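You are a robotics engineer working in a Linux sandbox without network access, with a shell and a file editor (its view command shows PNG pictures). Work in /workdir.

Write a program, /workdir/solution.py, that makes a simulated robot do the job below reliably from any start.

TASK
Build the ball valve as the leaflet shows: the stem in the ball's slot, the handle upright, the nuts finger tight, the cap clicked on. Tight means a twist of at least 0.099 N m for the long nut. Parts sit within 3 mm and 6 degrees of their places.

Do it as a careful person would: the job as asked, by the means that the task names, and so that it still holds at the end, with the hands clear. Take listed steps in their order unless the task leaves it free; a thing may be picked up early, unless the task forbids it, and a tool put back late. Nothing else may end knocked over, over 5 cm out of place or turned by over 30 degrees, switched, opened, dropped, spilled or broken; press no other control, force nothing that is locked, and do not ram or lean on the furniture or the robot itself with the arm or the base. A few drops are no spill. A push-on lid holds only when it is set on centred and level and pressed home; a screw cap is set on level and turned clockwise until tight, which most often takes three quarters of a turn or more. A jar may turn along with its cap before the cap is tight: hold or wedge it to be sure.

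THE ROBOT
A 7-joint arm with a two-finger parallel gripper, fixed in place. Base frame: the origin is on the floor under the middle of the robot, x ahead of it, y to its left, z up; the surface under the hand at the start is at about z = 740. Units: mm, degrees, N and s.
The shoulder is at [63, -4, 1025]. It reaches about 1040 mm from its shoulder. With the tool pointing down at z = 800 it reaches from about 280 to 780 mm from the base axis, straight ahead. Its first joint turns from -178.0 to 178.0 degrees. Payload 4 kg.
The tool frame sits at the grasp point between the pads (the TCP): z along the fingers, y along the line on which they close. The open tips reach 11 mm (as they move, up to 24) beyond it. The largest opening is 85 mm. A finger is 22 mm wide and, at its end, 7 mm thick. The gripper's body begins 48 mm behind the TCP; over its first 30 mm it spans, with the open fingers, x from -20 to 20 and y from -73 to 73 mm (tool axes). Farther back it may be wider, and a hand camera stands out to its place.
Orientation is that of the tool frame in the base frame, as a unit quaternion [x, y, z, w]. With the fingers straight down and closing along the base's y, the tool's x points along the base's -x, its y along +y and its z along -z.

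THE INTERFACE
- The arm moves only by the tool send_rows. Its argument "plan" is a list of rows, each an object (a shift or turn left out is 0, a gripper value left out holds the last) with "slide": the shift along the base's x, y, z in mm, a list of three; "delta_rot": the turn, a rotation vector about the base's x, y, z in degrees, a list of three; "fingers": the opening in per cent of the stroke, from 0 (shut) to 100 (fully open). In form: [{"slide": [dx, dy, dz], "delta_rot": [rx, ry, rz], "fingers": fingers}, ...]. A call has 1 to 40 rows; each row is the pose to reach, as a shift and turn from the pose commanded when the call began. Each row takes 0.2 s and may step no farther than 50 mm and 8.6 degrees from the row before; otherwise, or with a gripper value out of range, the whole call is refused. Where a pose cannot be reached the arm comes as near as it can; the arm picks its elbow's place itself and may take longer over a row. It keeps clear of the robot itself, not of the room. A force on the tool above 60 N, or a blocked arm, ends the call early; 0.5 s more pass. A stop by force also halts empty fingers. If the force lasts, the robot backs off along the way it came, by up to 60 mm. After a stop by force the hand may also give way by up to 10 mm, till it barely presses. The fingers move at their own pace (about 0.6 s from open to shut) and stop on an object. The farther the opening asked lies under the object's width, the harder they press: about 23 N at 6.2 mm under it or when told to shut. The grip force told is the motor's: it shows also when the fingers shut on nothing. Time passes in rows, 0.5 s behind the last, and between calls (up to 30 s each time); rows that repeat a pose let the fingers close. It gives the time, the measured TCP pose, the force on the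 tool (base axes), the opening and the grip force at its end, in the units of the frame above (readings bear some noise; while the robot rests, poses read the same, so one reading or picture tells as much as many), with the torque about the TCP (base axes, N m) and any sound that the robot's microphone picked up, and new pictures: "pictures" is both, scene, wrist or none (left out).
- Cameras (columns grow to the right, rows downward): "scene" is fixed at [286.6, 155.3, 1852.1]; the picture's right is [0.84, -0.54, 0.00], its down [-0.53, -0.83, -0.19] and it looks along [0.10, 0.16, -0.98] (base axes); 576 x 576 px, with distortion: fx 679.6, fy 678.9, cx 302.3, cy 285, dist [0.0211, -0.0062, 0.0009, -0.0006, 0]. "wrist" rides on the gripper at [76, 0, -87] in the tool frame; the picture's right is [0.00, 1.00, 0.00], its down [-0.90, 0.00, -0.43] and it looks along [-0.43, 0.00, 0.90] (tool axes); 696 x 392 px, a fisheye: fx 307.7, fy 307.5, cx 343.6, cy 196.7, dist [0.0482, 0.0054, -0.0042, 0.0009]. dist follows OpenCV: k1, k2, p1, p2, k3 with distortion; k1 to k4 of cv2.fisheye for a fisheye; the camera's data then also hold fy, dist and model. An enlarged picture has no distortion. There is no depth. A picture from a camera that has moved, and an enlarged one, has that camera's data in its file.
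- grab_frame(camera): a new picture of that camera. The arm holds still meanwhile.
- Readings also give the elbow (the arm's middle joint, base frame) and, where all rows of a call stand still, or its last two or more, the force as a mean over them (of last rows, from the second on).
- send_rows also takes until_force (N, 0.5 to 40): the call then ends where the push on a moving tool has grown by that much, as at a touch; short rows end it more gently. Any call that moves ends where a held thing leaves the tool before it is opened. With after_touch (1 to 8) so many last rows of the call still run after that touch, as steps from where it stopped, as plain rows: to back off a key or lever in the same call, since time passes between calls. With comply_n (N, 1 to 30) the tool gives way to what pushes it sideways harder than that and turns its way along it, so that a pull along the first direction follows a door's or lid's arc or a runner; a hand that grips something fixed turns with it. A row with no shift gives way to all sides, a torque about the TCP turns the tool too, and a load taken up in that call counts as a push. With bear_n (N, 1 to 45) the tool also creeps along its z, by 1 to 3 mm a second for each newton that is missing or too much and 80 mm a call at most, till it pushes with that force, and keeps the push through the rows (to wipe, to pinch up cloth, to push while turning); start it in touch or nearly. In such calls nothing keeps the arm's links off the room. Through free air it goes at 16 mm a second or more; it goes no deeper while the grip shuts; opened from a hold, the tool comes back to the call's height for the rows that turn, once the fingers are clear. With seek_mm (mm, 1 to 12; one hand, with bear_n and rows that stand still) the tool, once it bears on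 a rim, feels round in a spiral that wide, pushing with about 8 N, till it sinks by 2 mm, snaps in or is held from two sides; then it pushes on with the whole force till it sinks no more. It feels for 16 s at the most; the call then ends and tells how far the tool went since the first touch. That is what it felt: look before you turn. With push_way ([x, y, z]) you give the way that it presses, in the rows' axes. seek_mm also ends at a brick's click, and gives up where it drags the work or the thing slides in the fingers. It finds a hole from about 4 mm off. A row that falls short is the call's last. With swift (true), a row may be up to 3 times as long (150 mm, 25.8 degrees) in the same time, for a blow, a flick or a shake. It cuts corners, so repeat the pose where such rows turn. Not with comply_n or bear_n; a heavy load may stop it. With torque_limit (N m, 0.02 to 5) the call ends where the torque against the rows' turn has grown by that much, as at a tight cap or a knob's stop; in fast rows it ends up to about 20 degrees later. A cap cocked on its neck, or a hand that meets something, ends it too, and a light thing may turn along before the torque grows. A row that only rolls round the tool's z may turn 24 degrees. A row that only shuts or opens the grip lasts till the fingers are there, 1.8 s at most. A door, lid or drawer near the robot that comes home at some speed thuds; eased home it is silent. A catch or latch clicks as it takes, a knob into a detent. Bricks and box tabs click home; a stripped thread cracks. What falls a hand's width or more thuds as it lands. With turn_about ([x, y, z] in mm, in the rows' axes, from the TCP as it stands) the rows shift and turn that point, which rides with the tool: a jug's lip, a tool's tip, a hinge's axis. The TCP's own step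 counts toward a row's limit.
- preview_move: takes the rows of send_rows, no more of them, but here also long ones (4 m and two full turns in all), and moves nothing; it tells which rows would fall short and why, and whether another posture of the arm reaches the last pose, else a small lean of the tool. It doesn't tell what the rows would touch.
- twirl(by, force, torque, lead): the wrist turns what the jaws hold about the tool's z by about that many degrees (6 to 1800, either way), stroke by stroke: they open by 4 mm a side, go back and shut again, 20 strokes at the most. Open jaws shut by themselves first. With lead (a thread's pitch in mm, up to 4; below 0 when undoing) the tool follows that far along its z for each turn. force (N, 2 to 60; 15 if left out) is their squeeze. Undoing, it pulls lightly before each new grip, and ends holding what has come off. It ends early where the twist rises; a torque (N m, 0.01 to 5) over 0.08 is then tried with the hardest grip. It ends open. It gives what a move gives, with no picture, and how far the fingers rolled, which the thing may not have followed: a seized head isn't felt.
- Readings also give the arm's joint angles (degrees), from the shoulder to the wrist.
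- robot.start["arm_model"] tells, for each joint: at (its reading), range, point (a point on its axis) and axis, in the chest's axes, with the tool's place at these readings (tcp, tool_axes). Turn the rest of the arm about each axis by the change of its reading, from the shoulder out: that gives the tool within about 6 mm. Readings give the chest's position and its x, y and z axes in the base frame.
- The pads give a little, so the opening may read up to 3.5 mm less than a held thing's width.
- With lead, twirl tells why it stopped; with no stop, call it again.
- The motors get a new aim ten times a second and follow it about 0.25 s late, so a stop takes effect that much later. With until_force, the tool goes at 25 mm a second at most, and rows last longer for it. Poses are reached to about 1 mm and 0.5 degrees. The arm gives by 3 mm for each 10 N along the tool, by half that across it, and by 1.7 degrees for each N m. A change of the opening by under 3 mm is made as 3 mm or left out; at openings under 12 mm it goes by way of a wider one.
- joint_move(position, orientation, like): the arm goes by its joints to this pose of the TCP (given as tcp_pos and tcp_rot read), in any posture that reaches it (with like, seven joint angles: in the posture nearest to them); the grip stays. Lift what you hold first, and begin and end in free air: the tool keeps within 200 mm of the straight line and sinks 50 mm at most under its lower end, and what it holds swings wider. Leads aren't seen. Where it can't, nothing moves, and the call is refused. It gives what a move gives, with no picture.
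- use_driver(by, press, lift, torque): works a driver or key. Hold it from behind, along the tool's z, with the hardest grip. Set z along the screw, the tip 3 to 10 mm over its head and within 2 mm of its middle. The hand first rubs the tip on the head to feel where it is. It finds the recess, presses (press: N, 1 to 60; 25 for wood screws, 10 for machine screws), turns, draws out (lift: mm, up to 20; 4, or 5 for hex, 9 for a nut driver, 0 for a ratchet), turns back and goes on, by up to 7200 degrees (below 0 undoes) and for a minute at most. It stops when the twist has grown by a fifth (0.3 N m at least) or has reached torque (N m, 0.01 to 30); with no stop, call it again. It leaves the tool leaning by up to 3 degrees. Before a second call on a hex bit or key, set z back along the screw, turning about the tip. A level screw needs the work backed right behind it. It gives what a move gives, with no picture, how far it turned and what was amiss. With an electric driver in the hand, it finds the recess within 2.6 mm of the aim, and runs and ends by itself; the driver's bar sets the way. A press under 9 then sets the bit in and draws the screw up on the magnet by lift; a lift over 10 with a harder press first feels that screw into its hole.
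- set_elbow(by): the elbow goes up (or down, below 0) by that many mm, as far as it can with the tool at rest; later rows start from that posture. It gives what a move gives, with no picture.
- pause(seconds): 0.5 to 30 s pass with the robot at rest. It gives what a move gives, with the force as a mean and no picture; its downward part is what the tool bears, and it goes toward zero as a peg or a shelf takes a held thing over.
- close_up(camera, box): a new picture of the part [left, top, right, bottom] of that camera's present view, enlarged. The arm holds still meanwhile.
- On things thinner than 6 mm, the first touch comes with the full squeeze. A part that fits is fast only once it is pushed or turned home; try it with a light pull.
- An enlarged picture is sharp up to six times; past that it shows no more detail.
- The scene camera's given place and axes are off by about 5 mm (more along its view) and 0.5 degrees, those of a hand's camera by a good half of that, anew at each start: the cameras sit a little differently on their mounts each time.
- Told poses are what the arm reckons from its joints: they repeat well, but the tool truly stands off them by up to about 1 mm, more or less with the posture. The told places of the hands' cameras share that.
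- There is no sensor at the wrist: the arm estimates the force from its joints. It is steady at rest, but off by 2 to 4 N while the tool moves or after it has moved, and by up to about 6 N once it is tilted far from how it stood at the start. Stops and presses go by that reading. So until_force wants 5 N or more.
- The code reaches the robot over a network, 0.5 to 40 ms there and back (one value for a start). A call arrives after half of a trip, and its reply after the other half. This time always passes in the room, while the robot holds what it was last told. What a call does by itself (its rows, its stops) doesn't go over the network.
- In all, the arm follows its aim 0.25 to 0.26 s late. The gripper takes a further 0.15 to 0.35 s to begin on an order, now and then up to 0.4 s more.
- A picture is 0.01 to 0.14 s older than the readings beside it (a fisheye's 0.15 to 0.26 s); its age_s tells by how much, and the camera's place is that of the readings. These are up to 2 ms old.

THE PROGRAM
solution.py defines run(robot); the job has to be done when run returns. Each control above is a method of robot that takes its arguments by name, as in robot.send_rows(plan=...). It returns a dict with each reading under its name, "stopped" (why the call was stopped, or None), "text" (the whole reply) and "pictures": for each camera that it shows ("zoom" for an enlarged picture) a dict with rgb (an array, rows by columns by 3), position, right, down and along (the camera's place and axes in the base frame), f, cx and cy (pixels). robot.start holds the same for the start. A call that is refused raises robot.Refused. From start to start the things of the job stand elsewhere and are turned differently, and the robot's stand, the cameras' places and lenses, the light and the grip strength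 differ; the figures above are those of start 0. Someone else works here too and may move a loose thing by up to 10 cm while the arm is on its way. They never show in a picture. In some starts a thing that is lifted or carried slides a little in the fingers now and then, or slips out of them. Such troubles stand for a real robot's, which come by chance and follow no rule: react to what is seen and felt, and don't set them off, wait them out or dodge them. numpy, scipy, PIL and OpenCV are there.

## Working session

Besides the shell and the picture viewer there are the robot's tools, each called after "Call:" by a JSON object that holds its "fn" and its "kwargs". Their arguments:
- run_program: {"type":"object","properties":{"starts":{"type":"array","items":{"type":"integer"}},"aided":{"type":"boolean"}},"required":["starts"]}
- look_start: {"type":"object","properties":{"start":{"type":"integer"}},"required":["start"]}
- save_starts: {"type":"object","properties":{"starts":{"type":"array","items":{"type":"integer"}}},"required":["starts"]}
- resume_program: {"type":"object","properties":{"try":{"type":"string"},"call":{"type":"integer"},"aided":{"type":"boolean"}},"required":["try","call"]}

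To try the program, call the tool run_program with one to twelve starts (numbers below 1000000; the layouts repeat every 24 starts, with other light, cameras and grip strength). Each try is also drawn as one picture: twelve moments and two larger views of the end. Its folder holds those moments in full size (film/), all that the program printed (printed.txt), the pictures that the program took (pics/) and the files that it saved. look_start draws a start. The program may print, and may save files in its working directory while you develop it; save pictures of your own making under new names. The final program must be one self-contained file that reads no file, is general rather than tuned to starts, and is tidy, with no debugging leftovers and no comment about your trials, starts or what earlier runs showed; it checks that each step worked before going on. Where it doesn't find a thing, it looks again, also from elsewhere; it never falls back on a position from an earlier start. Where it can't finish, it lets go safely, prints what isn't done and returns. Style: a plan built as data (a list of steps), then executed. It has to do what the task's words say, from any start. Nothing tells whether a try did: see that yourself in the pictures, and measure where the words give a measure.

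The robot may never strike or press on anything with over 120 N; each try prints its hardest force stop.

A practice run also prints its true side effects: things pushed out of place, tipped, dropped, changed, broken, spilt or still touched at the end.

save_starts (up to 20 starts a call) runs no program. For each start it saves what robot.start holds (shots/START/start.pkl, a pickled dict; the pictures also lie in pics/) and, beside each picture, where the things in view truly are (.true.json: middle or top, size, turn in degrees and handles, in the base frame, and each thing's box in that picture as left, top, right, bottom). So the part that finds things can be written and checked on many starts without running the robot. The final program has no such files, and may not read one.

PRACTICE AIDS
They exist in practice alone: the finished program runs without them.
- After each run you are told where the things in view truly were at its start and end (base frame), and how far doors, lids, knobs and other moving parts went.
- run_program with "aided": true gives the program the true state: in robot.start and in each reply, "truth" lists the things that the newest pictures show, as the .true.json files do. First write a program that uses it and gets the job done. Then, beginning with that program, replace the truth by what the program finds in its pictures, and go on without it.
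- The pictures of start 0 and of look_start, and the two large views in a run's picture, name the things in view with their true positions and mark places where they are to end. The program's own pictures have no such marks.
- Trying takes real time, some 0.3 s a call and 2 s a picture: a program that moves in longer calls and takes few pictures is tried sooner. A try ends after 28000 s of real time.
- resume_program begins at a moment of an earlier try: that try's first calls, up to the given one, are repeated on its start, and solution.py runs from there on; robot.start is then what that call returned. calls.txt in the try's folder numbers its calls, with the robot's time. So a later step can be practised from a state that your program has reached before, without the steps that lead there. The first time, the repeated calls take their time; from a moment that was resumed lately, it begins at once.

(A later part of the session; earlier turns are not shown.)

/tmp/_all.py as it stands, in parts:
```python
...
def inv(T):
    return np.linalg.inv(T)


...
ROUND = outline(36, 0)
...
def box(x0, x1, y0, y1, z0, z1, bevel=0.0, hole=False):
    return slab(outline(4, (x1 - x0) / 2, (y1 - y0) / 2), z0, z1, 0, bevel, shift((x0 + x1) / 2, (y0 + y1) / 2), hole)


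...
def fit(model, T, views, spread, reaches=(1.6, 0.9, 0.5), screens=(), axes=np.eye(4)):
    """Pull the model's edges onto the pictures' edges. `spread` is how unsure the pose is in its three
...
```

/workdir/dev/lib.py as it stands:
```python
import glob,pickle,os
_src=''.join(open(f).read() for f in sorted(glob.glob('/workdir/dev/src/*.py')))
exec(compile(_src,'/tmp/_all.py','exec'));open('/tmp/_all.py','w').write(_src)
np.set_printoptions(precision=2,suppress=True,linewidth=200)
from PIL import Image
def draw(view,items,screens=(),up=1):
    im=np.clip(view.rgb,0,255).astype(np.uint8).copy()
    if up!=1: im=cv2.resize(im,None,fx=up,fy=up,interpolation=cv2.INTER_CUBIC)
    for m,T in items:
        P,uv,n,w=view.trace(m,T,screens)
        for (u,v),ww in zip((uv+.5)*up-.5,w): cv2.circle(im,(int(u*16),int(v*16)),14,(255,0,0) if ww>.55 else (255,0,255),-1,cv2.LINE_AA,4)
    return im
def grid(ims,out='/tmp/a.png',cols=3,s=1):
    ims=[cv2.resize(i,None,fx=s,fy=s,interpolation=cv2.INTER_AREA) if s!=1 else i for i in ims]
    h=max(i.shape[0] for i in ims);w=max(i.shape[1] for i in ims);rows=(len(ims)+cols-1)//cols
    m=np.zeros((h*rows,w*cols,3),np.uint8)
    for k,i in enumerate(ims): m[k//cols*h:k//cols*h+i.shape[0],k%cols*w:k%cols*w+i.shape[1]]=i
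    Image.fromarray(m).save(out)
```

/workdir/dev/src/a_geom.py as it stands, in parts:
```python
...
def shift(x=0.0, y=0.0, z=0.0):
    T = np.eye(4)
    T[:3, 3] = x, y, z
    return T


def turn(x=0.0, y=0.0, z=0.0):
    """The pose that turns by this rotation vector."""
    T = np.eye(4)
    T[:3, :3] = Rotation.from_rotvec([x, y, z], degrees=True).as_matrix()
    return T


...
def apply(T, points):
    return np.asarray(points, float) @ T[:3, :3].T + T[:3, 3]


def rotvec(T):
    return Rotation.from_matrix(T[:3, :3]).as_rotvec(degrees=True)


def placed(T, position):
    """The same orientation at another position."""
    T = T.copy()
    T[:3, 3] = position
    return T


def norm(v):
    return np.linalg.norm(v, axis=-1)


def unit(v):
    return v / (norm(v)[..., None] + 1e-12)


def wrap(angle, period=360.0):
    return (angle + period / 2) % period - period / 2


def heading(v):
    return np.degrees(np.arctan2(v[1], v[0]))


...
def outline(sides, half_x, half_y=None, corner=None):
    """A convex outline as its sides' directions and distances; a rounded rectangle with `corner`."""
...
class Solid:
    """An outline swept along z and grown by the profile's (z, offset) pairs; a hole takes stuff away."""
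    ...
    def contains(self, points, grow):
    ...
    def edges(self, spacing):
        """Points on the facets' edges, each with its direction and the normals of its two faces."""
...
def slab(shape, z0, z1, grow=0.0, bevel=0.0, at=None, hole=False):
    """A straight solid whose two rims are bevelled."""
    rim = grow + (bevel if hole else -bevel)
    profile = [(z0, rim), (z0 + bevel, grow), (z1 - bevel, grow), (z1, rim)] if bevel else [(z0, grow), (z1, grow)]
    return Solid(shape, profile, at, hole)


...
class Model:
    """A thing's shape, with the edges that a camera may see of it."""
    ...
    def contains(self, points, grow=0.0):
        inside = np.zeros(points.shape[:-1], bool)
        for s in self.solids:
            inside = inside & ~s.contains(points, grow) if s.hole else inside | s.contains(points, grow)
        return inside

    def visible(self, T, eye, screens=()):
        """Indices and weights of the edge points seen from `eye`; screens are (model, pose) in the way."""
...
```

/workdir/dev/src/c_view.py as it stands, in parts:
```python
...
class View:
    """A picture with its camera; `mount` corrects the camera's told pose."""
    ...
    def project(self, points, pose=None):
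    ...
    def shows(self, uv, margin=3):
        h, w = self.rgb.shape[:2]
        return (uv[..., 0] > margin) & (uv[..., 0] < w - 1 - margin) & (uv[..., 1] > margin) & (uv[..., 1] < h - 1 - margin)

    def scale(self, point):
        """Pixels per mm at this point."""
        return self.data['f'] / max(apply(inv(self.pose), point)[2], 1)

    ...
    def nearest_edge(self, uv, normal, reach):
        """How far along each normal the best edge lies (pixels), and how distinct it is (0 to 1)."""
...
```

View /tmp/a.png

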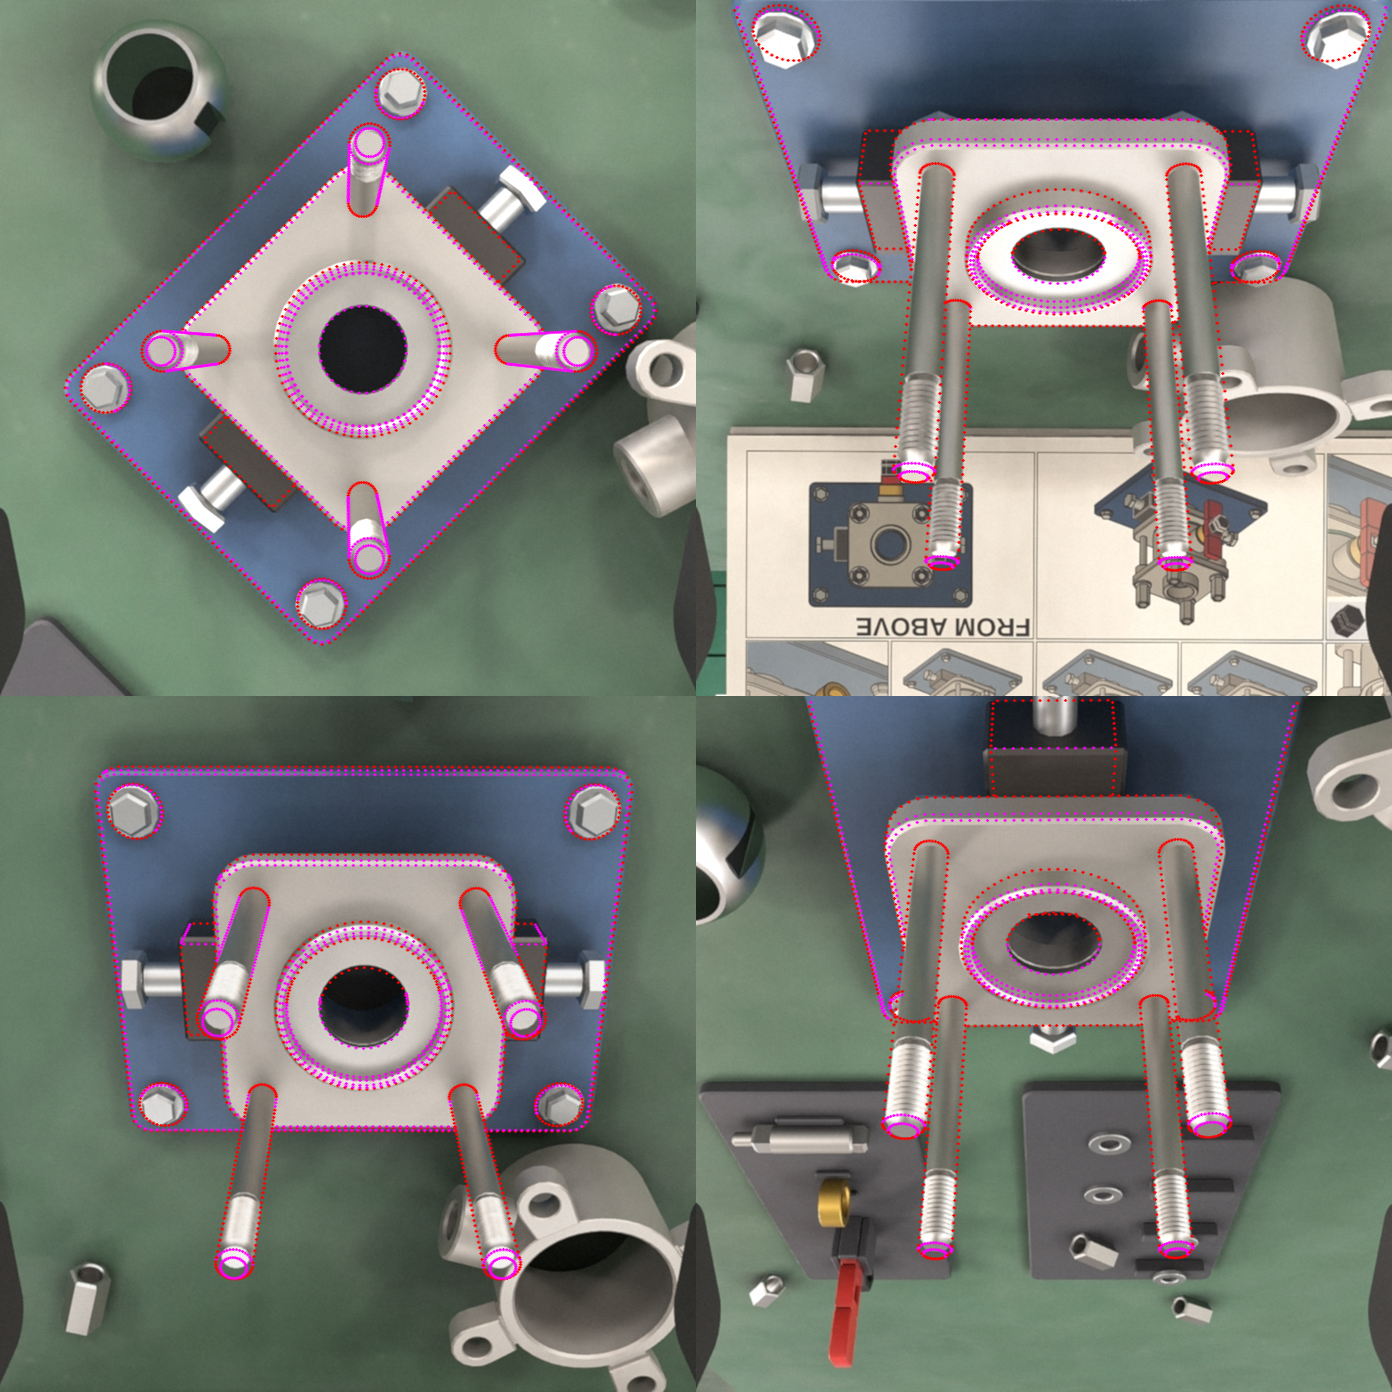

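```bash
cd /workdir/dev; cat > ba.py <<'E'
from lib import *
def T6(x): return shift(*x[:3])@turn(*x[3:])
def allpts(solids,sp):
    parts=[s.edges(sp) for s in solids]
    return np.concatenate([p[0] for p in parts])
def adjust(build,par,Ts,pics,mount=np.zeros(6),free_mount=False,reaches=(2,1.2,.8,.5,.35,.35),sp=1.513,tspread=(3,3,3,.3,.3,3),vs=(.3,.3,.3,.04,.04,.04),psig=1.5,screens=None):
    """Ts: list of object poses; pics: list of (picture,index of pose)"""
    names=list(par);p0=np.array([par[n] for n in names],float);npar=len(names);nv=len(pics);nt=len(Ts)
    x=np.zeros(npar+6+6*nt+6*nv)
    sig=np.concatenate([[psig]*npar,[3,3,3,.4,.4,.4] if free_mount else [1e-4]*6,*[tspread]*nt,*[vs]*nv])
    sig=np.maximum(sig,1e-4)
    views=[View(p) for p,_ in pics]
    def un(x):
        P=dict(zip(names,p0+x[:npar]));m=mount+x[npar:npar+6];o=npar+6
        TT=[placed(turn(*x[o+6*i+3:o+6*i+6])@T,T[:3,3]+x[o+6*i:o+6*i+3]) for i,T in enumerate(Ts)];o+=6*nt
        return P,m,TT,[v.told@T6(m)@T6(x[o+6*i:o+6*i+6]) for i,v in enumerate(views)]
    class A:
        def __init__(s,d): s.__dict__.update(d)
    for reach in reaches:
      for it in range(2):
        P,m,TT,C=un(x);sol=build(A(P));M=Model(sol,sp);full=allpts(sol,sp)
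        keep=np.flatnonzero(~M.contains(full,-.25)&M.contains(full,.25))
        dP=[]
        for n in names:
            Q=dict(P);Q[n]+=1e-5;f2=allpts(build(A(Q)),sp)
            dP.append((f2-full)[keep]/1e-5 if len(f2)==len(full) else np.zeros((len(keep),3)))
        H=np.diag(sig**-2.);g=-x/sig**2;ag=[]
        for i,(v,(_,ti)) in enumerate(zip(views,pics)):
            v.pose=C[i];T=TT[ti]
            k,w=M.visible(T,v.eye,screens[i] if screens else ());pts=M.points[k];uv=v.project(apply(T,pts));al=v.project(apply(T,pts+.1*M.tangents[k]))-uv
            s=v.shows(uv);k,w,pts,uv,al=k[s],w[s],pts[s],uv[s],al[s];nr=unit(al)[:,::-1]*[1,-1];sc=v.scale(T[:3,3])
            gap,d=v.nearest_edge(uv,nr,max(reach*sc,2));gap/=sc
            J=np.zeros((len(k),len(x)))
            for j in range(npar): J[:,j]=((v.project(apply(T,pts+.01*dP[j][k]))-uv)*nr).sum(1)*100/sc
            for j in [*range(npar,npar+6),*range(npar+6+6*ti,npar+12+6*ti),*range(npar+6+6*nt+6*i,npar+12+6*nt+6*i)]:
                y=x.copy();y[j]+=.01;_,_,T2,C2=un(y)
                J[:,j]=((v.project(apply(T2[ti],pts),C2[i])-uv)*nr).sum(1)*100/sc
            ww=w*d/(1+(gap/(.5*reach))**2)*3
            H+=J.T@(J*ww[:,None]);g+=J.T@(ww*gap);ag.append((w*d*np.exp(-(gap/.4)**2)).sum()/w.sum())
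        x=x+np.linalg.solve(H,g)
    P,m,TT,C=un(x);sd=np.sqrt(np.diag(np.linalg.inv(H)))
    print(' '.join(f'{n}={P[n]:.2f}({sd[j]:.2f})' for j,n in enumerate(names)))
    if free_mount: print('mount',m,sd[npar:npar+6])
    for T in TT: print('pose',T[:3,3],rotvec(T))
    print('agree',np.array(ag))
    for v,c in zip(views,C): v.pose=c
    return Model(build(A(P)),sp),P,m,TT,views,x[npar+6+6*nt:].reshape(-1,6)
E
cat > t2.py <<'E'
from ba import *
D=pickle.load(open('geo4.pkl','rb'))
def build(p):
    return [slab(outline(16,p.px,p.py,p.pc),0,p.ph,0,p.pb),
    slab(outline(16,p.fx,p.fx,p.fc),p.f0,p.f1,0,p.fb),
    *[Solid(ROUND,[(p.f1,p.sr),(p.s1,p.sr),(p.s2,p.sr2)],shift(x*p.s,y*p.s)) for x in(-1,1) for y in(-1,1)],
    *[slab(ROUND,p.ph,p.wh,p.wr,at=shift(x*p.bx,y*p.by)) for x in(-1,1) for y in(-1,1)],
    *[box(*sorted((s*16,s*p.jx)),-p.jy,p.jy,p.ph,p.jh) for s in(-1,1)],
    Solid(ROUND,[(p.f1,p.gr),(p.g1,p.gr),(p.g2,p.gr2)]),
    Solid(ROUND,[(20,p.br),(p.rf,p.br),(p.rf+.01,p.rr),(p.r1,p.rr),(p.g2,p.rr2)],hole=True)]
par=dict(px=75,py=58,pc=6,ph=10,pb=1,fx=40,fc=12,f0=31,f1=39,fb=1,sr=4,s1=111,s2=112.3,sr2=2.8,s=29,wh=12,wr=7.5,bx=64,by=47,jx=51,jy=15,jh=29,gr=23.8,g1=44,g2=45,gr2=23,br=12,rf=42,rr=21,r1=44,rr2=22)
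M,P,m,TT,views,dv=adjust(build,par,[shift(329.7,469.3,740)@turn(z=-45)],[(z,0) for z in D['fix']],free_mount=True,reaches=(3,2,1.5,1,.7,.5,.35,.35),tspread=(3,3,.3,.05,.05,3),psig=2)
print(dv);pickle.dump(m,open('m4.pkl','wb'))
grid([draw(views[i],[(M,TT[0])],up=2)[a:a+696,b:b+696] for i,a,b in ((1,300,500),(10,300,500))],cols=2)
E
python3 t2.py
```

```text
px=77.08(0.40) py=58.89(0.31) pc=6.60(0.14) ph=8.13(0.25) pb=0.04(0.04) fx=40.63(0.21) fc=12.08(0.13) f0=29.13(0.23) f1=36.42(0.23) fb=0.00(0.03) sr=3.81(0.02) s1=109.94(0.50) s2=111.50(0.50) sr2=3.00(0.02) s=29.42(0.15) wh=9.51(0.26) wr=7.37(0.04) bx=66.02(0.35) by=47.76(0.25) jx=51.65(0.27) jy=16.21(0.09) jh=28.24(0.26) gr=24.31(0.13) g1=38.90(0.46) g2=42.31(0.25) gr2=23.03(0.13) br=12.36(0.07) rf=39.32(0.25) rr=21.69(0.12) r1=44.00(2.00) rr2=21.56(0.12)
mount [-0.06 -0.74 -0.2   0.05 -0.11 -0.02] [0.12 0.14 1.32 0.02 0.02 0.04]
pose [329.32 469.91 739.92] [ -0.    -0.05 -44.88]
agree [0.71 0.74 0.68 0.75 0.68 0.75 0.64 0.75 0.74 0.64 0.55]
[[-0.46 -0.08 -0.15 -0.02 -0.03  0.01]
 [ 0.26 -0.13 -0.01  0.01  0.01 -0.01]
 [ 0.06 -0.17 -0.1   0.   -0.    0.  ]
 [-0.08  0.06  0.07 -0.01 -0.01 -0.  ]
 [-0.13  0.06  0.07 -0.01 -0.01 -0.  ]
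 [ 0.03  0.18  0.03  0.    0.01 -0.  ]
 [-0.03  0.04 -0.01 -0.02 -0.01  0.02]
 [ 0.    0.05  0.37 -0.01  0.01  0.  ]
 [ 0.33 -0.13 -0.47  0.    0.04 -0.01]
 [ 0.11  0.2   0.26  0.02  0.   -0.  ]
 [-0.1  -0.1  -0.06  0.02 -0.    0.01]]
```

View /tmp/a.png

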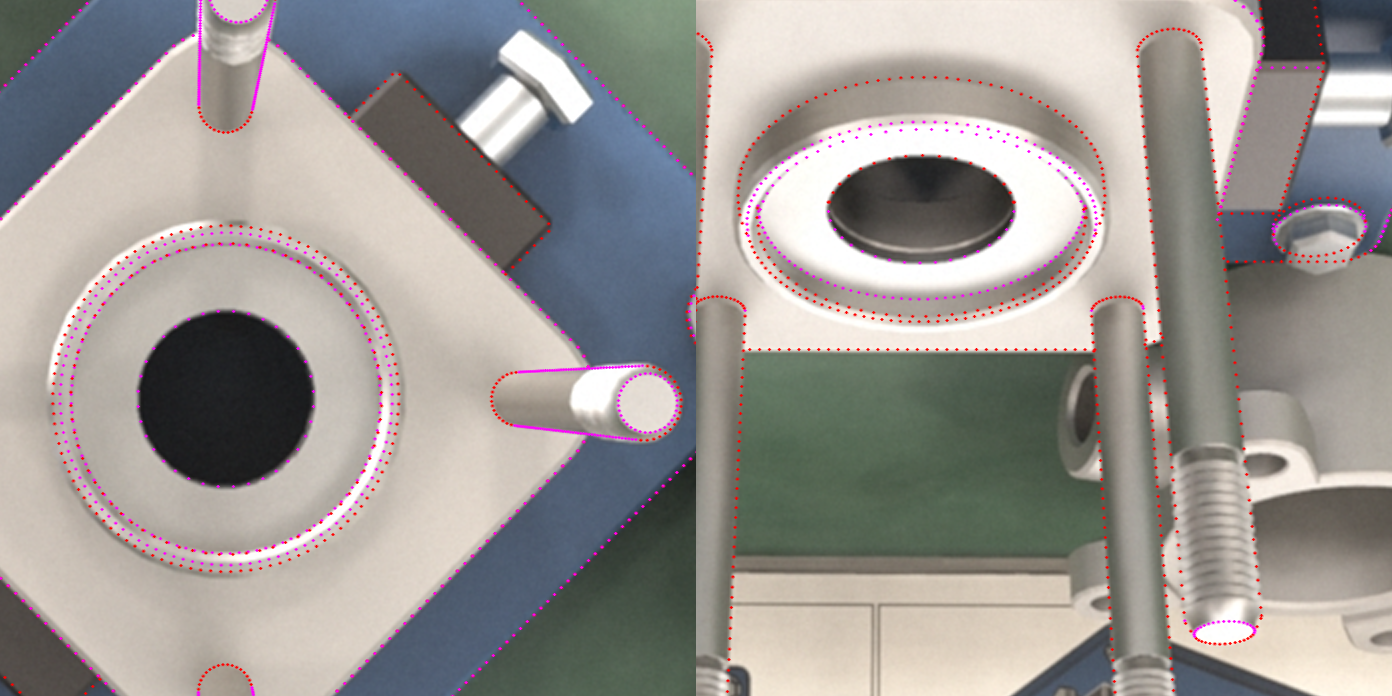

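```bash
cd /workdir/dev; cat > src/d_arm.py <<'E'


# ---------------------------------------------------------------- the arm

STROKE = 85.0


def hand(yaw, tilt=0.0, position=(0, 0, 0)):
    """The tool pointing down, its camera looking along `yaw`, its fingers leaning that way by `tilt`."""
    return shift(*position) @ turn(z=yaw) @ turn(y=180 - tilt)


def hand_yaw(T):
    return heading(T[:3, 1]) - 90


def fingertip(opening):
    """How far the fingertips reach beyond the TCP."""
    return np.sqrt(57.5 ** 2 - (opening / 2 - 5.6) ** 2) - 33.0


class Arm:
    """Moves the tool and takes the hand camera's pictures."""

    def __init__(self, robot):
        self.robot = robot
        self.state = robot.start
        self.mount = np.eye(4)
        self.wide = robot.start['pictures']['wrist']
        self.camera = inv(self.pose) @ View(self.wide).told
        model = robot.start['arm_model']
        self.hub = (np.array(robot.start['chest position']) + model['point'][0] @ np.array(robot.start['chest axes']))

    @property
    def pose(self):
        T = shift(*self.state['tcp_pos'])
        T[:3, :3] = Rotation.from_quat(self.state['tcp_rot']).as_matrix()
        return T

    @property
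    def opening(self):
        return self.state['opening']

    @property
    def force(self):
        return np.array(self.state['wrist_force'])

    def roll(self, T):
        """The last joint's angle that this pose takes with the elbow straight up."""
        return wrap(180 + hand_yaw(T) - heading(T[:3, 3] - self.hub))

    def swing(self, T):
        """The turn about the vertical that leads to T without winding the last joint past its end."""
        now, joint = self.pose, self.state['joint angles'][6]
        wound = joint + wrap(self.roll(now) - joint)
        goal = min(self.roll(T) + np.array([-360, 0, 360]), key=lambda a: abs(a - wound) + 16 * max(abs(a) - 175, 0))
        return goal - wound + wrap(heading(T[:3, 3] - self.hub) - heading(now[:3, 3] - self.hub))

    @staticmethod
    def between(A, B, step=45.0, swing=None):
        """Poses from A to B, a row apart."""
        swing = wrap(hand_yaw(B) - hand_yaw(A)) if swing is None else swing
        rest = rotvec(turn(z=-swing) @ B @ inv(A))
        way = B[:3, 3] - A[:3, 3]
        n = int(max(1, np.ceil(norm(way) / step), np.ceil((abs(swing) + norm(rest)) / 8)))
        return [placed(turn(z=swing * k / n) @ turn(*rest * k / n) @ A, A[:3, 3] + way * k / n) for k in range(1, n + 1)]

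    def rows(self, poses, start, opening=None):
        rows = [{'slide': (T[:3, 3] - start[:3, 3]).tolist(), 'delta_rot': rotvec(T @ inv(start)).tolist()} for T in poses]
        return rows if opening is None else [dict(row, fingers=float(np.clip(opening / STROKE * 100, 0, 100))) for row in rows]

    def follow(self, poses, opening=None, **options):
        """Go through these poses. Returns why the arm stopped, or None."""
        start = self.pose
        while poses:
            turned = np.cumsum([norm(rotvec(b @ inv(a))) for a, b in zip([start] + poses, poses)])
            n = min(40, int((turned < 170).sum()))
            self.state = self.robot.send_rows(plan=self.rows(poses[:n], start, opening), **options)
            if self.state['stopped'] or 'out of reach' in self.state['text']:
                return self.state['stopped'] or 'out of reach'
            start, poses = poses[n - 1], poses[n:]
        return None

    def go(self, T, opening=None, step=45.0, **options):
        return self.follow(self.between(self.pose, T, step), opening, **options)

    def settle(self, T):
        """Take out what is left between the tool and T."""
        for _ in range(3):
            if norm(self.pose[:3, 3] - T[:3, 3]) < 0.2 and norm(rotvec(T @ inv(self.pose))) < 0.25:
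                break
            self.follow(self.between(self.pose, T) + [T])

    def grip(self, opening):
        self.state = self.robot.send_rows(plan=[{'fingers': float(np.clip(opening / STROKE * 100, 0, 100))}])

    def look(self, point, half):
        """An enlarged picture of what lies within `half` mm of the point."""
        lens, pose = View(self.wide), self.pose @ self.camera
        u, v = lens.project(point, pose @ self.mount)
        height, width = lens.rgb.shape[:2]
        size = np.clip(half / norm(point - pose[:3, 3]) * self.wide['f'], width / 14, height / 2 - 1)
        u, v = np.clip(u, size, width - size), np.clip(v, size, height - size)
        reply = self.robot.close_up(camera='wrist', box=[float(c) for c in (u - size, v - size, u + size, v + size)])
        return View(reply['pictures']['zoom'], self.mount)

    def viewing(self, point, distance, yaw, tilt):
        """The tool pose that has the point on the camera's axis."""
        T = hand(yaw, tilt)
        return placed(T, point - apply(T @ self.camera, [0, 0, distance]))
E
cat > e3.py <<'E'

import pickle
def run(robot):
    a=Arm(robot);D={};tr={}
    for t in robot.start['truth']: tr.setdefault(t['name'],[]).append(t)
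    def travel(T):
        h=max(940,T[2,3]);P=a.pose
        A=placed(P,[*P[:2,3],max(h,P[2,3])]);B=placed(T,[*T[:2,3],h])
        s=a.follow(a.between(P,A)+a.between(A,B,swing=a.swing(T))+a.between(B,T)+[T])
        if s: print('stop',s)
    def shot(name,X,yaw,tilt,dist,half,off=(0,0,0)):
        X=np.array(X,float);T=a.viewing(X+off,dist,yaw,tilt);travel(T)
        e=a.pose[:3,3]-T[:3,3];a.settle(T);print(name,e.round(2),(a.pose[:3,3]-T[:3,3]).round(2),a.state['joint angles'][6])
        z=dict(a.look(X,half).data);z['tool']=a.pose;D.setdefault(name,[]).append(z)
    sc=View(robot.start['pictures']['scene'])
    P0=placed(a.pose,[370,-300,930])
    for yaw,op in ((14,85),(104,85),(104,40),(104,12)):
        T=hand(yaw,0,P0[:3,3]);travel(T);a.grip(op)
        u,v=sc.project(T[:3,3]+[0,0,70])
        z=dict(robot.close_up(camera='scene',box=[u-125,v-125,u+125,v+125])['pictures']['zoom']);z['tool']=a.pose;z['op']=a.opening;D.setdefault('grip',[]).append(z)
        z=dict(a.look(apply(a.pose,[0,0,5]),70).data);z['tool']=a.pose;z['op']=a.opening;D.setdefault('fing',[]).append(z)
    a.grip(85)
    h=np.array(tr['wing handle'][0]['centre']);F=np.array([h[0]+100,h[1]+260.5,800])
    for yaw,tilt,d,off in ((0,0,220,0),(0,35,230,0),(0,-25,220,0),(0,-25,400,0),(90,-25,300,(60,0,0)),(90,-25,300,(-60,0,0)),(90,0,380,0),(90,35,300,0),(180,0,230,0),(180,-25,300,0),(270,0,330,0),(270,-25,220,0)): shot('fix',F,yaw,tilt,d,85,off)
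    shot('spig',F-[0,0,20],0,20,195,28);shot('stud',F+[-29,29,40],0,45,150,18)
    for n,k,hf in (('body','centre body',55),('end','upper valve end',58),('ball','slotted ball',27),('seat','ball seat',27),('handle','wing handle',42),('stem','valve stem',34),('ring','gland ring',18),('seal','body seal',36)):
        t=tr[k][0];X=t['centre'];print(t)
        for yaw,tilt,d in ((0,-25,170),(0,30,200),(90,35,200),(180,5,190),(250,10,190)): shot(n,X,yaw,tilt,d+(40 if n in('seal','body','ball','handle') else 0),hf)
    pickle.dump(D,open('geo.pkl','wb'))
E
cat src/*.py e3.py > ../solution.py
```

```text
(no output)
```

Call:
{"fn": "run_program", "kwargs": {"starts": [13], "aided": true}}

```text
start 13: the program ran to its end; ended at 415 s after 291 calls; force stops 0; side effects: none; picture: runs/006_start13/film.png
truly, at the start (base frame, mm): body seal middle [580.0, 222.0, 755.0], turned -94.0 degrees; body seal middle [575.0, 304.0, 755.0], turned -90.0 degrees; ball seat middle [349.0, -65.0, 746.0], turned -109.0 degrees; ball seat middle [443.0, 277.0, 745.0], turned -85.0 degrees; slotted ball middle [390.0, 83.0, 756.0], turned 170.0 degrees; centre body middle [351.0, 209.0, 763.0], turned 152.0 degrees; upper valve end middle [490.0, 373.0, 755.0], turned -1.0 degrees; stud washer middle [560.0, -125.0, 747.0], turned -96.0 degrees; stud washer middle [580.0, -160.0, 755.0], turned -90.0 degrees; stud washer middle [540.0, -179.0, 747.0], turned -81.0 degrees; stud washer middle [553.0, -243.0, 747.0], turned -107.0 degrees; valve stem middle [400.0, -123.0, 752.0], turned -93.0 degrees; gland ring middle [415.0, -159.0, 757.0], turned -90.0 degrees; wing handle middle [415.0, -211.0, 781.0], turned -90.0 degrees; long nut middle [484.0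, 207.0, 746.0], turned -58.0 degrees; long nut middle [419.0, -394.0, 746.0], turned -30.0 degrees
truly, at the end (base frame, mm): body seal middle [580.0, 222.0, 755.0], turned -94.0 degrees; body seal middle [575.0, 304.0, 755.0], turned -90.0 degrees; ball seat middle [349.0, -65.0, 746.0], turned -109.0 degrees; ball seat middle [443.0, 277.0, 745.0], turned -85.0 degrees; slotted ball middle [390.0, 83.0, 756.0], turned 170.0 degrees; centre body middle [351.0, 209.0, 763.0], turned 152.0 degrees; upper valve end middle [490.0, 373.0, 755.0], turned -1.0 degrees; stud washer middle [560.0, -125.0, 747.0], turned -96.0 degrees; stud washer middle [580.0, -160.0, 755.0], turned -90.0 degrees; stud washer middle [540.0, -179.0, 747.0], turned -81.0 degrees; stud washer middle [553.0, -243.0, 747.0], turned -107.0 degrees; valve stem middle [400.0, -123.0, 752.0], turned -93.0 degrees; gland ring middle [415.0, -159.0, 757.0], turned -90.0 degrees; wing handle middle [415.0, -211.0, 781.0], turned -90.0 degrees; long nut middle [484.0, 207.0, 746.0], turned -58.0 degrees; long nut middle [419.0, -394.0, 746.0], turned -30.0 degrees
ll', 'centre': [390.0, 83.0, 756.0], 'size': [41.0, 41.0, 32.0], 'yaw': 170.0, 'tilt': 0, 'foot_top_z': [740.0, 772.0]}
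ball [-0.91  0.84  0.3 ] [ 0.89  0.34 -0.5 ] 148.2
stop out of reach
ball [ 7.2   0.13 85.21] [ 8.7   1.23 80.51] 73.6
ball [-0.13  0.32  0.02] [-0.53 -0.58  0.42] -40.0
ball [-0.06  0.57 -0.5 ] [-0.16  0.37  0.5 ] -28.6
ball [-0.23 -0.34 -0.43] [-0.13  0.26 -0.33] 13.1
{'name': 'ball seat', 'centre': [349.0, -65.0, 746.0], 'size': [41.0, 41.0, 11.0], 'yaw': -109.0, 'tilt': 0, 'foot_top_z': [740.0, 751.0]}
seat [ 0.01 -0.04  0.5 ] [-0.09 -0.04 -0.4 ] -162.0
stop out of reach
seat [ 11.58  -0.45 117.82] [ 11.78  -0.35 115.02] -133.2
seat [ 0.25 -0.16 -0.22] [ 0.05  0.14 -0.82] -12.1
seat [-0.32  0.55  0.  ] [0.38 0.65 0.2 ] 11.0
seat [-0.08  0.13 -0.42] [ 0.02 -0.17 -0.52] 49.8
{'name': 'wing handle', 'centre': [415.0, -211.0, 781.0], 'size': [18.0, 69.0, 8.0], 'yaw': -90.0, 'tilt': 90, 'foot_top_z': [746.0, 815.0]}
handle [0.29 0.34 0.  ] [0.29 0.04 0.2 ] -139.9
handle [-0.6   0.23 -0.39] [0.2  0.43 0.11] -50.6
handle [0.37 0.22 0.12] [ 0.57 -0.48 -0.08] -26.8
handle [-0.36  0.37 -0.5 ] [ 0.24 -0.13  0.1 ] 22.0
handle [-0.93 -0.24 -0.03] [-0.03 -0.44 -0.53] 68.6
{'name': 'valve stem', 'centre': [400.0, -123.0, 752.0], 'size': [12.0, 12.0, 56.0], 'yaw': -93.0, 'tilt': 90, 'foot_top_z': [746.0, 758.0]}
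stem [ 0.11  0.36 -0.4 ] [ 0.71  0.06 -0.9 ] -153.0
stop out of reach
stem [-0.42  0.15 97.62] [ 1.98 -2.45 78.02] -141.0
stem [-0.15  0.74 -1.12] [-0.25  0.14 -0.12] -83.4
stem [0.18 0.35 0.4 ] [-0.02  0.05  0.5 ] -45.5
stem [ 0.12  0.53 -0.32] [ 0.42  0.63 -0.22] 8.9
{'name': 'gland ring', 'centre': [415.0, -159.0, 757.0], 'size': [22.0, 22.0, 10.0], 'yaw': -90.0, 'tilt': 90, 'foot_top_z': [746.0, 768.0]}
ring [-0.69 -0.14  0.4 ] [0.01 0.06 0.  ] -175.8
stop out of reach
ring [ 0.28 -0.05 39.82] [ 3.18 -2.75 22.82] -39.5
ring [-0.95  0.14 -0.72] [0.95 0.24 0.28] -49.5
ring [-0.52 -0.15 -0.6 ] [-0.62 -0.25 -0.4 ] -12.5
ring [0.32 0.93 0.08] [-0.08 -0.07 -0.72] 31.6
{'name': 'body seal', 'centre': [580.0, 222.0, 755.0], 'size': [58.0, 58.0, 3.0], 'yaw': -94.0, 'tilt': 0, 'foot_top_z': [754.0, 757.0]}
stop out of reach
seal [-18.41 -35.66  85.1 ] [-16.71 -34.66  78.1 ] 126.5
seal [-0.4  -0.07 -0.29] [-0.6   0.33  0.51] 65.1
stop out of reach
seal [-79.03  84.12  93.62] [-17.53  18.42  20.92] 175.4
stop out of reach
seal [-23.86 -37.83  65.5 ] [-20.76 -40.63  61.9 ] 40.1
stop out of reach
seal [ -2.03 -82.04  69.17] [ -1.83 -81.34  66.67] 38.6
```

```bash
cd /workdir/dev; cp ../runs/006_start13/geo.pkl geo13.pkl; head -30 ../runs/006_start13/printed.txt | cut -c1-100; cat > t3.py <<'E'
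from lib import *
D=pickle.load(open('geo13.pkl','rb'))
ims=[]
for z in D['grip']:
    v=View(z);im=z['rgb'].copy();T=z['tool'];print(z['op'])
    ax=0 if len(ims)==0 else 1
    for a in range(-100,101,20):
        for zz in range(-160,41,20):
            p=np.zeros(3);p[ax]=a;p[2]=zz;u,w=v.project(apply(T,p))
            cv2.circle(im,(int(u),int(w)),3 if a==0 or zz==0 else 1,(255,255,0),-1)
    ims.append(im)
grid([ims[0],ims[1],ims[3],cv2.resize(D['fing'][2]['rgb'],(576,576))],cols=2)
E
python3 t3.py
```

```text
fix [-0.22 -0.26 -0.73] [-0.22  0.54 -0.33] 125.1
stop out of reach
fix [0.92 0.43 9.36] [2.22 0.73 4.56] 64.6
fix [ 0.16 -0.16  0.2 ] [-0.04 -0.16 -0.2 ] 142.6
stop out of reach
fix [  1.23   0.74 -41.09] [ -2.77  -0.56 -18.19] 175.2
fix [ 0.9  -0.08 -0.39] [0.5  0.32 0.01] -81.1
fix [-1.   -0.48 -0.19] [-0.4   0.32  0.01] -82.4
fix [ 0.24 -0.28  0.54] [ 0.54 -0.38  0.34] -58.0
fix [-0.3  -0.41 -0.31] [ 1.    0.49 -0.31] -27.4
fix [-1.17 -0.83  0.44] [-0.57 -0.63 -0.16] 15.7
fix [0.88 0.4  0.21] [-0.22  0.1  -0.39] -3.1
fix [ 0.38 -0.07  0.01] [ 0.08 -0.07  0.01] 86.1
fix [-0.16 -0.06  0.2 ] [-0.26  0.64 -0.2 ] 128.4
spig [-0.43  0.15  0.29] [-0.83  0.65 -0.61] 156.9
stop out of reach
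stud [ 1.490e+00 -3.000e-02  4.716e+01] [ 3.29  1.07 37.36] 56.3
{'name': 'centre body', 'centre': [351.0, 209.0, 763.0], 'size': [74.0, 83.0, 46.0], 'yaw': 152.0, '
body [ 0.39  0.44 -0.6 ] [0.29 0.34 0.3 ] 109.4
body [-0.6   0.33 -0.39] [-0.5   0.63 -0.59] 26.3
body [-0.63 -0.18  0.22] [-0.03 -0.08  0.02] -35.5
body [-0.36  0.07  0.  ] [-0.06  0.37 -0.4 ] -41.8
body [-0.03  0.06  0.17] [-0.03  0.06  0.17] 3.0
{'name': 'upper valve end', 'centre': [490.0, 373.0, 755.0], 'size': [80.0, 80.0, 29.0], 'yaw': -1.0
end [-0.49 -0.94 -1.3 ] [-0.29  0.26  0.1 ] 130.3
end [-1.12 -0.15 -0.18] [-1.02 -0.75 -0.88] 58.1
stop out of reach
end [-30.15  33.64 115.38] [-0.25 -0.86 -0.02] -55.9
end [ 0.08  0.95 -0.2 ] [-0.32  0.55  0.  ] -36.0
end [ 0.02 -0.07 -0.52] [ 0.32 -0.27 -0.02] 19.9
85.3
85.3
40.3
12.5
```

View /tmp/a.png

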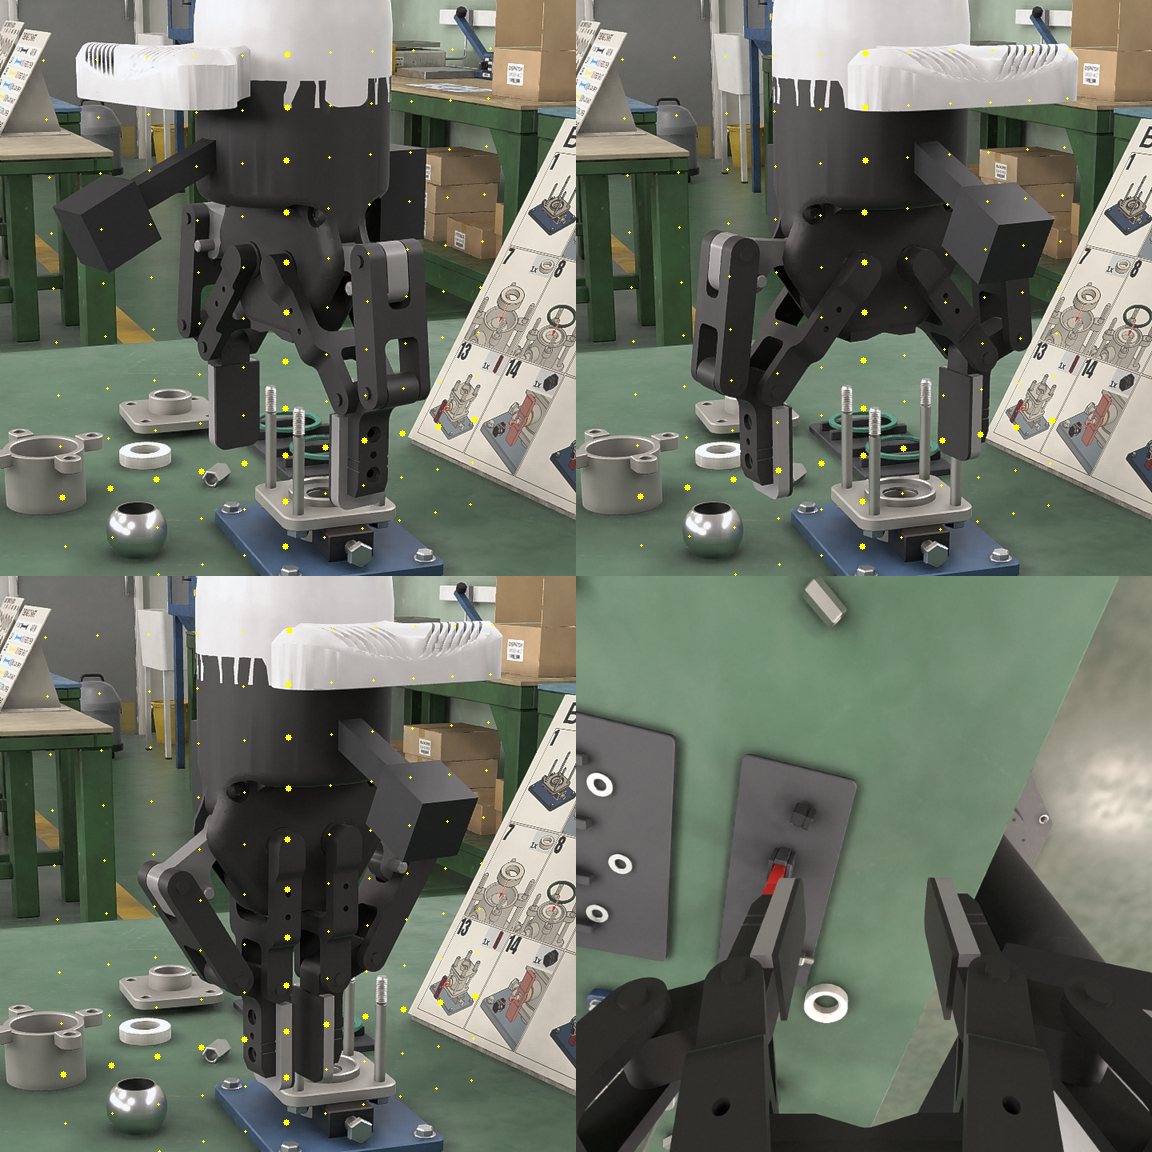

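```bash
cd /workdir/dev; cat > t3.py <<'E'
from lib import *
D=pickle.load(open('geo13.pkl','rb'))
def gripper(w):
    t,h=fingertip(w),w/2
    finger=[(11,h,h+7.5,t-38,t),(8,h,h+12,t-38,t-14),(14,h+1,h+30,t-56,t-35),(20,0,h+14,-98,t-39),(14,0,h*0.45+56,-102,t-62)]
    return Model([*[box(-x,x,*sorted((s*a,s*b)),z0,z1) for x,a,b,z0,z1 in finger[:3] for s in(-1,1)],*[box(-x,x,-b,b,z0,z1) for x,a,b,z0,z1 in finger[3:]],
      slab(ROUND,-300,-97,40),box(-62,-36,-16,16,-120,-76),box(36,82,-46,46,-162,-138),slab(outline(4,13,13),-26,0,at=shift(76,0,-87)@turn(y=-25.5))],3)
ims=[]
for z in D['grip']:
    v=View(z);M=gripper(z['op']);T=z['tool']
    if not ims: T2,a=fit(Model([slab(ROUND,-140,-100,37.5),box(-11,11,42.6,48,-26,11),box(-11,11,-48,-42.6,-26,11)]),T,[v],[5,5,5,.01,.01,.01],(6,4,2));off=T2[:3,3]-T[:3,3];print(off)
    ims.append(draw(v,[(M,shift(*off)@T)]))
grid([ims[0],ims[1],ims[3]],cols=3)
E
python3 t3.py; cat > t2.py <<'E'
from ba import *
D=pickle.load(open('geo13.pkl','rb'))
def build(p):
    return [slab(outline(16,p.px,p.py,p.pc),0,p.ph,0,.6),
    slab(outline(16,p.fx,p.fx,p.fc),p.f0,p.f1,0,.8),
    *[Solid(ROUND,[(p.f1,p.sr),(p.s1,p.sr),(p.s2,p.sr2)],shift(x*p.s,y*p.s)) for x in(-1,1) for y in(-1,1)],
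    *[slab(ROUND,p.ph,p.wh,p.wr,at=shift(x*p.bx,y*p.by)) for x in(-1,1) for y in(-1,1)],
    *[box(*sorted((s*16,s*p.jx)),-p.jy,p.jy,p.ph,p.jh) for s in(-1,1)],
    Solid(ROUND,[(p.f1,p.gr),(p.g2-1,p.gr),(p.g2,p.gr-1)]),
    Solid(ROUND,[(20,p.br),(p.rf,p.br),(p.rf+.01,p.rr),(p.g2-.8,p.rr),(p.g2,p.rr+.8)],hole=True)]
par=dict(px=76,py=58,pc=6,ph=8,fx=40,fc=12,f0=28,f1=36,sr=3.8,s1=108.5,s2=110,sr2=3,s=29,wh=9.5,wr=7.3,bx=65,by=47,jx=51,jy=16,jh=28,gr=24.3,g2=42,br=12.2,rf=39,rr=21.3)
M,P,m,TT,views,dv=adjust(build,par,[shift(515,49.5,740)@turn(z=-90)],[(z,0) for z in D['fix']],free_mount=True,reaches=(4,3,2,1.5,1,.7,.5,.35,.35),tspread=(3,3,1,.1,.1,3),psig=1)
print(dv[:,:3].T);pickle.dump(m,open('m13.pkl','wb'))
v=View(D['spig'][0],T6(m));v2=View(D['stud'][0],T6(m))
grid([draw(v,[(M,TT[0])]),draw(v2,[(M,TT[0])])],'/tmp/b.png',cols=2)
E
python3 t2.py
```

```text
[4.67 1.75 2.51]
px=75.77(0.11) py=57.92(0.08) pc=6.44(0.11) ph=9.19(0.10) fx=39.90(0.06) fc=11.78(0.11) f0=28.47(0.11) f1=37.32(0.11) sr=3.75(0.01) s1=108.53(0.21) s2=110.19(0.18) sr2=2.94(0.02) s=28.95(0.04) wh=9.98(0.12) wr=7.23(0.02) bx=64.92(0.09) by=46.96(0.07) jx=51.83(0.08) jy=15.96(0.04) jh=27.59(0.16) gr=23.75(0.04) g2=41.15(0.12) br=12.26(0.04) rf=39.25(0.14) rr=21.37(0.04)
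mount [-0.14  0.7   4.93  0.04  0.2   0.22] [0.11 0.13 0.45 0.02 0.02 0.04]
pose [515.22  49.19 740.82] [ -0.1    0.04 -90.12]
agree [0.65 0.59 0.69 0.69 0.66 0.68 0.66 0.65 0.65 0.7  0.66 0.7 ]
[[ 0.2  -0.34  0.11  0.2  -0.   -0.07  0.03  0.25  0.15 -0.47  0.02 -0.07]
 [-0.04  0.67 -0.03  0.82 -0.47 -0.03 -0.15 -0.19 -0.07 -0.1  -0.13 -0.27]
 [-0.54 -0.67  0.09 -0.78  0.08  0.1   0.02  0.05  0.3   0.8   0.36  0.23]]
```

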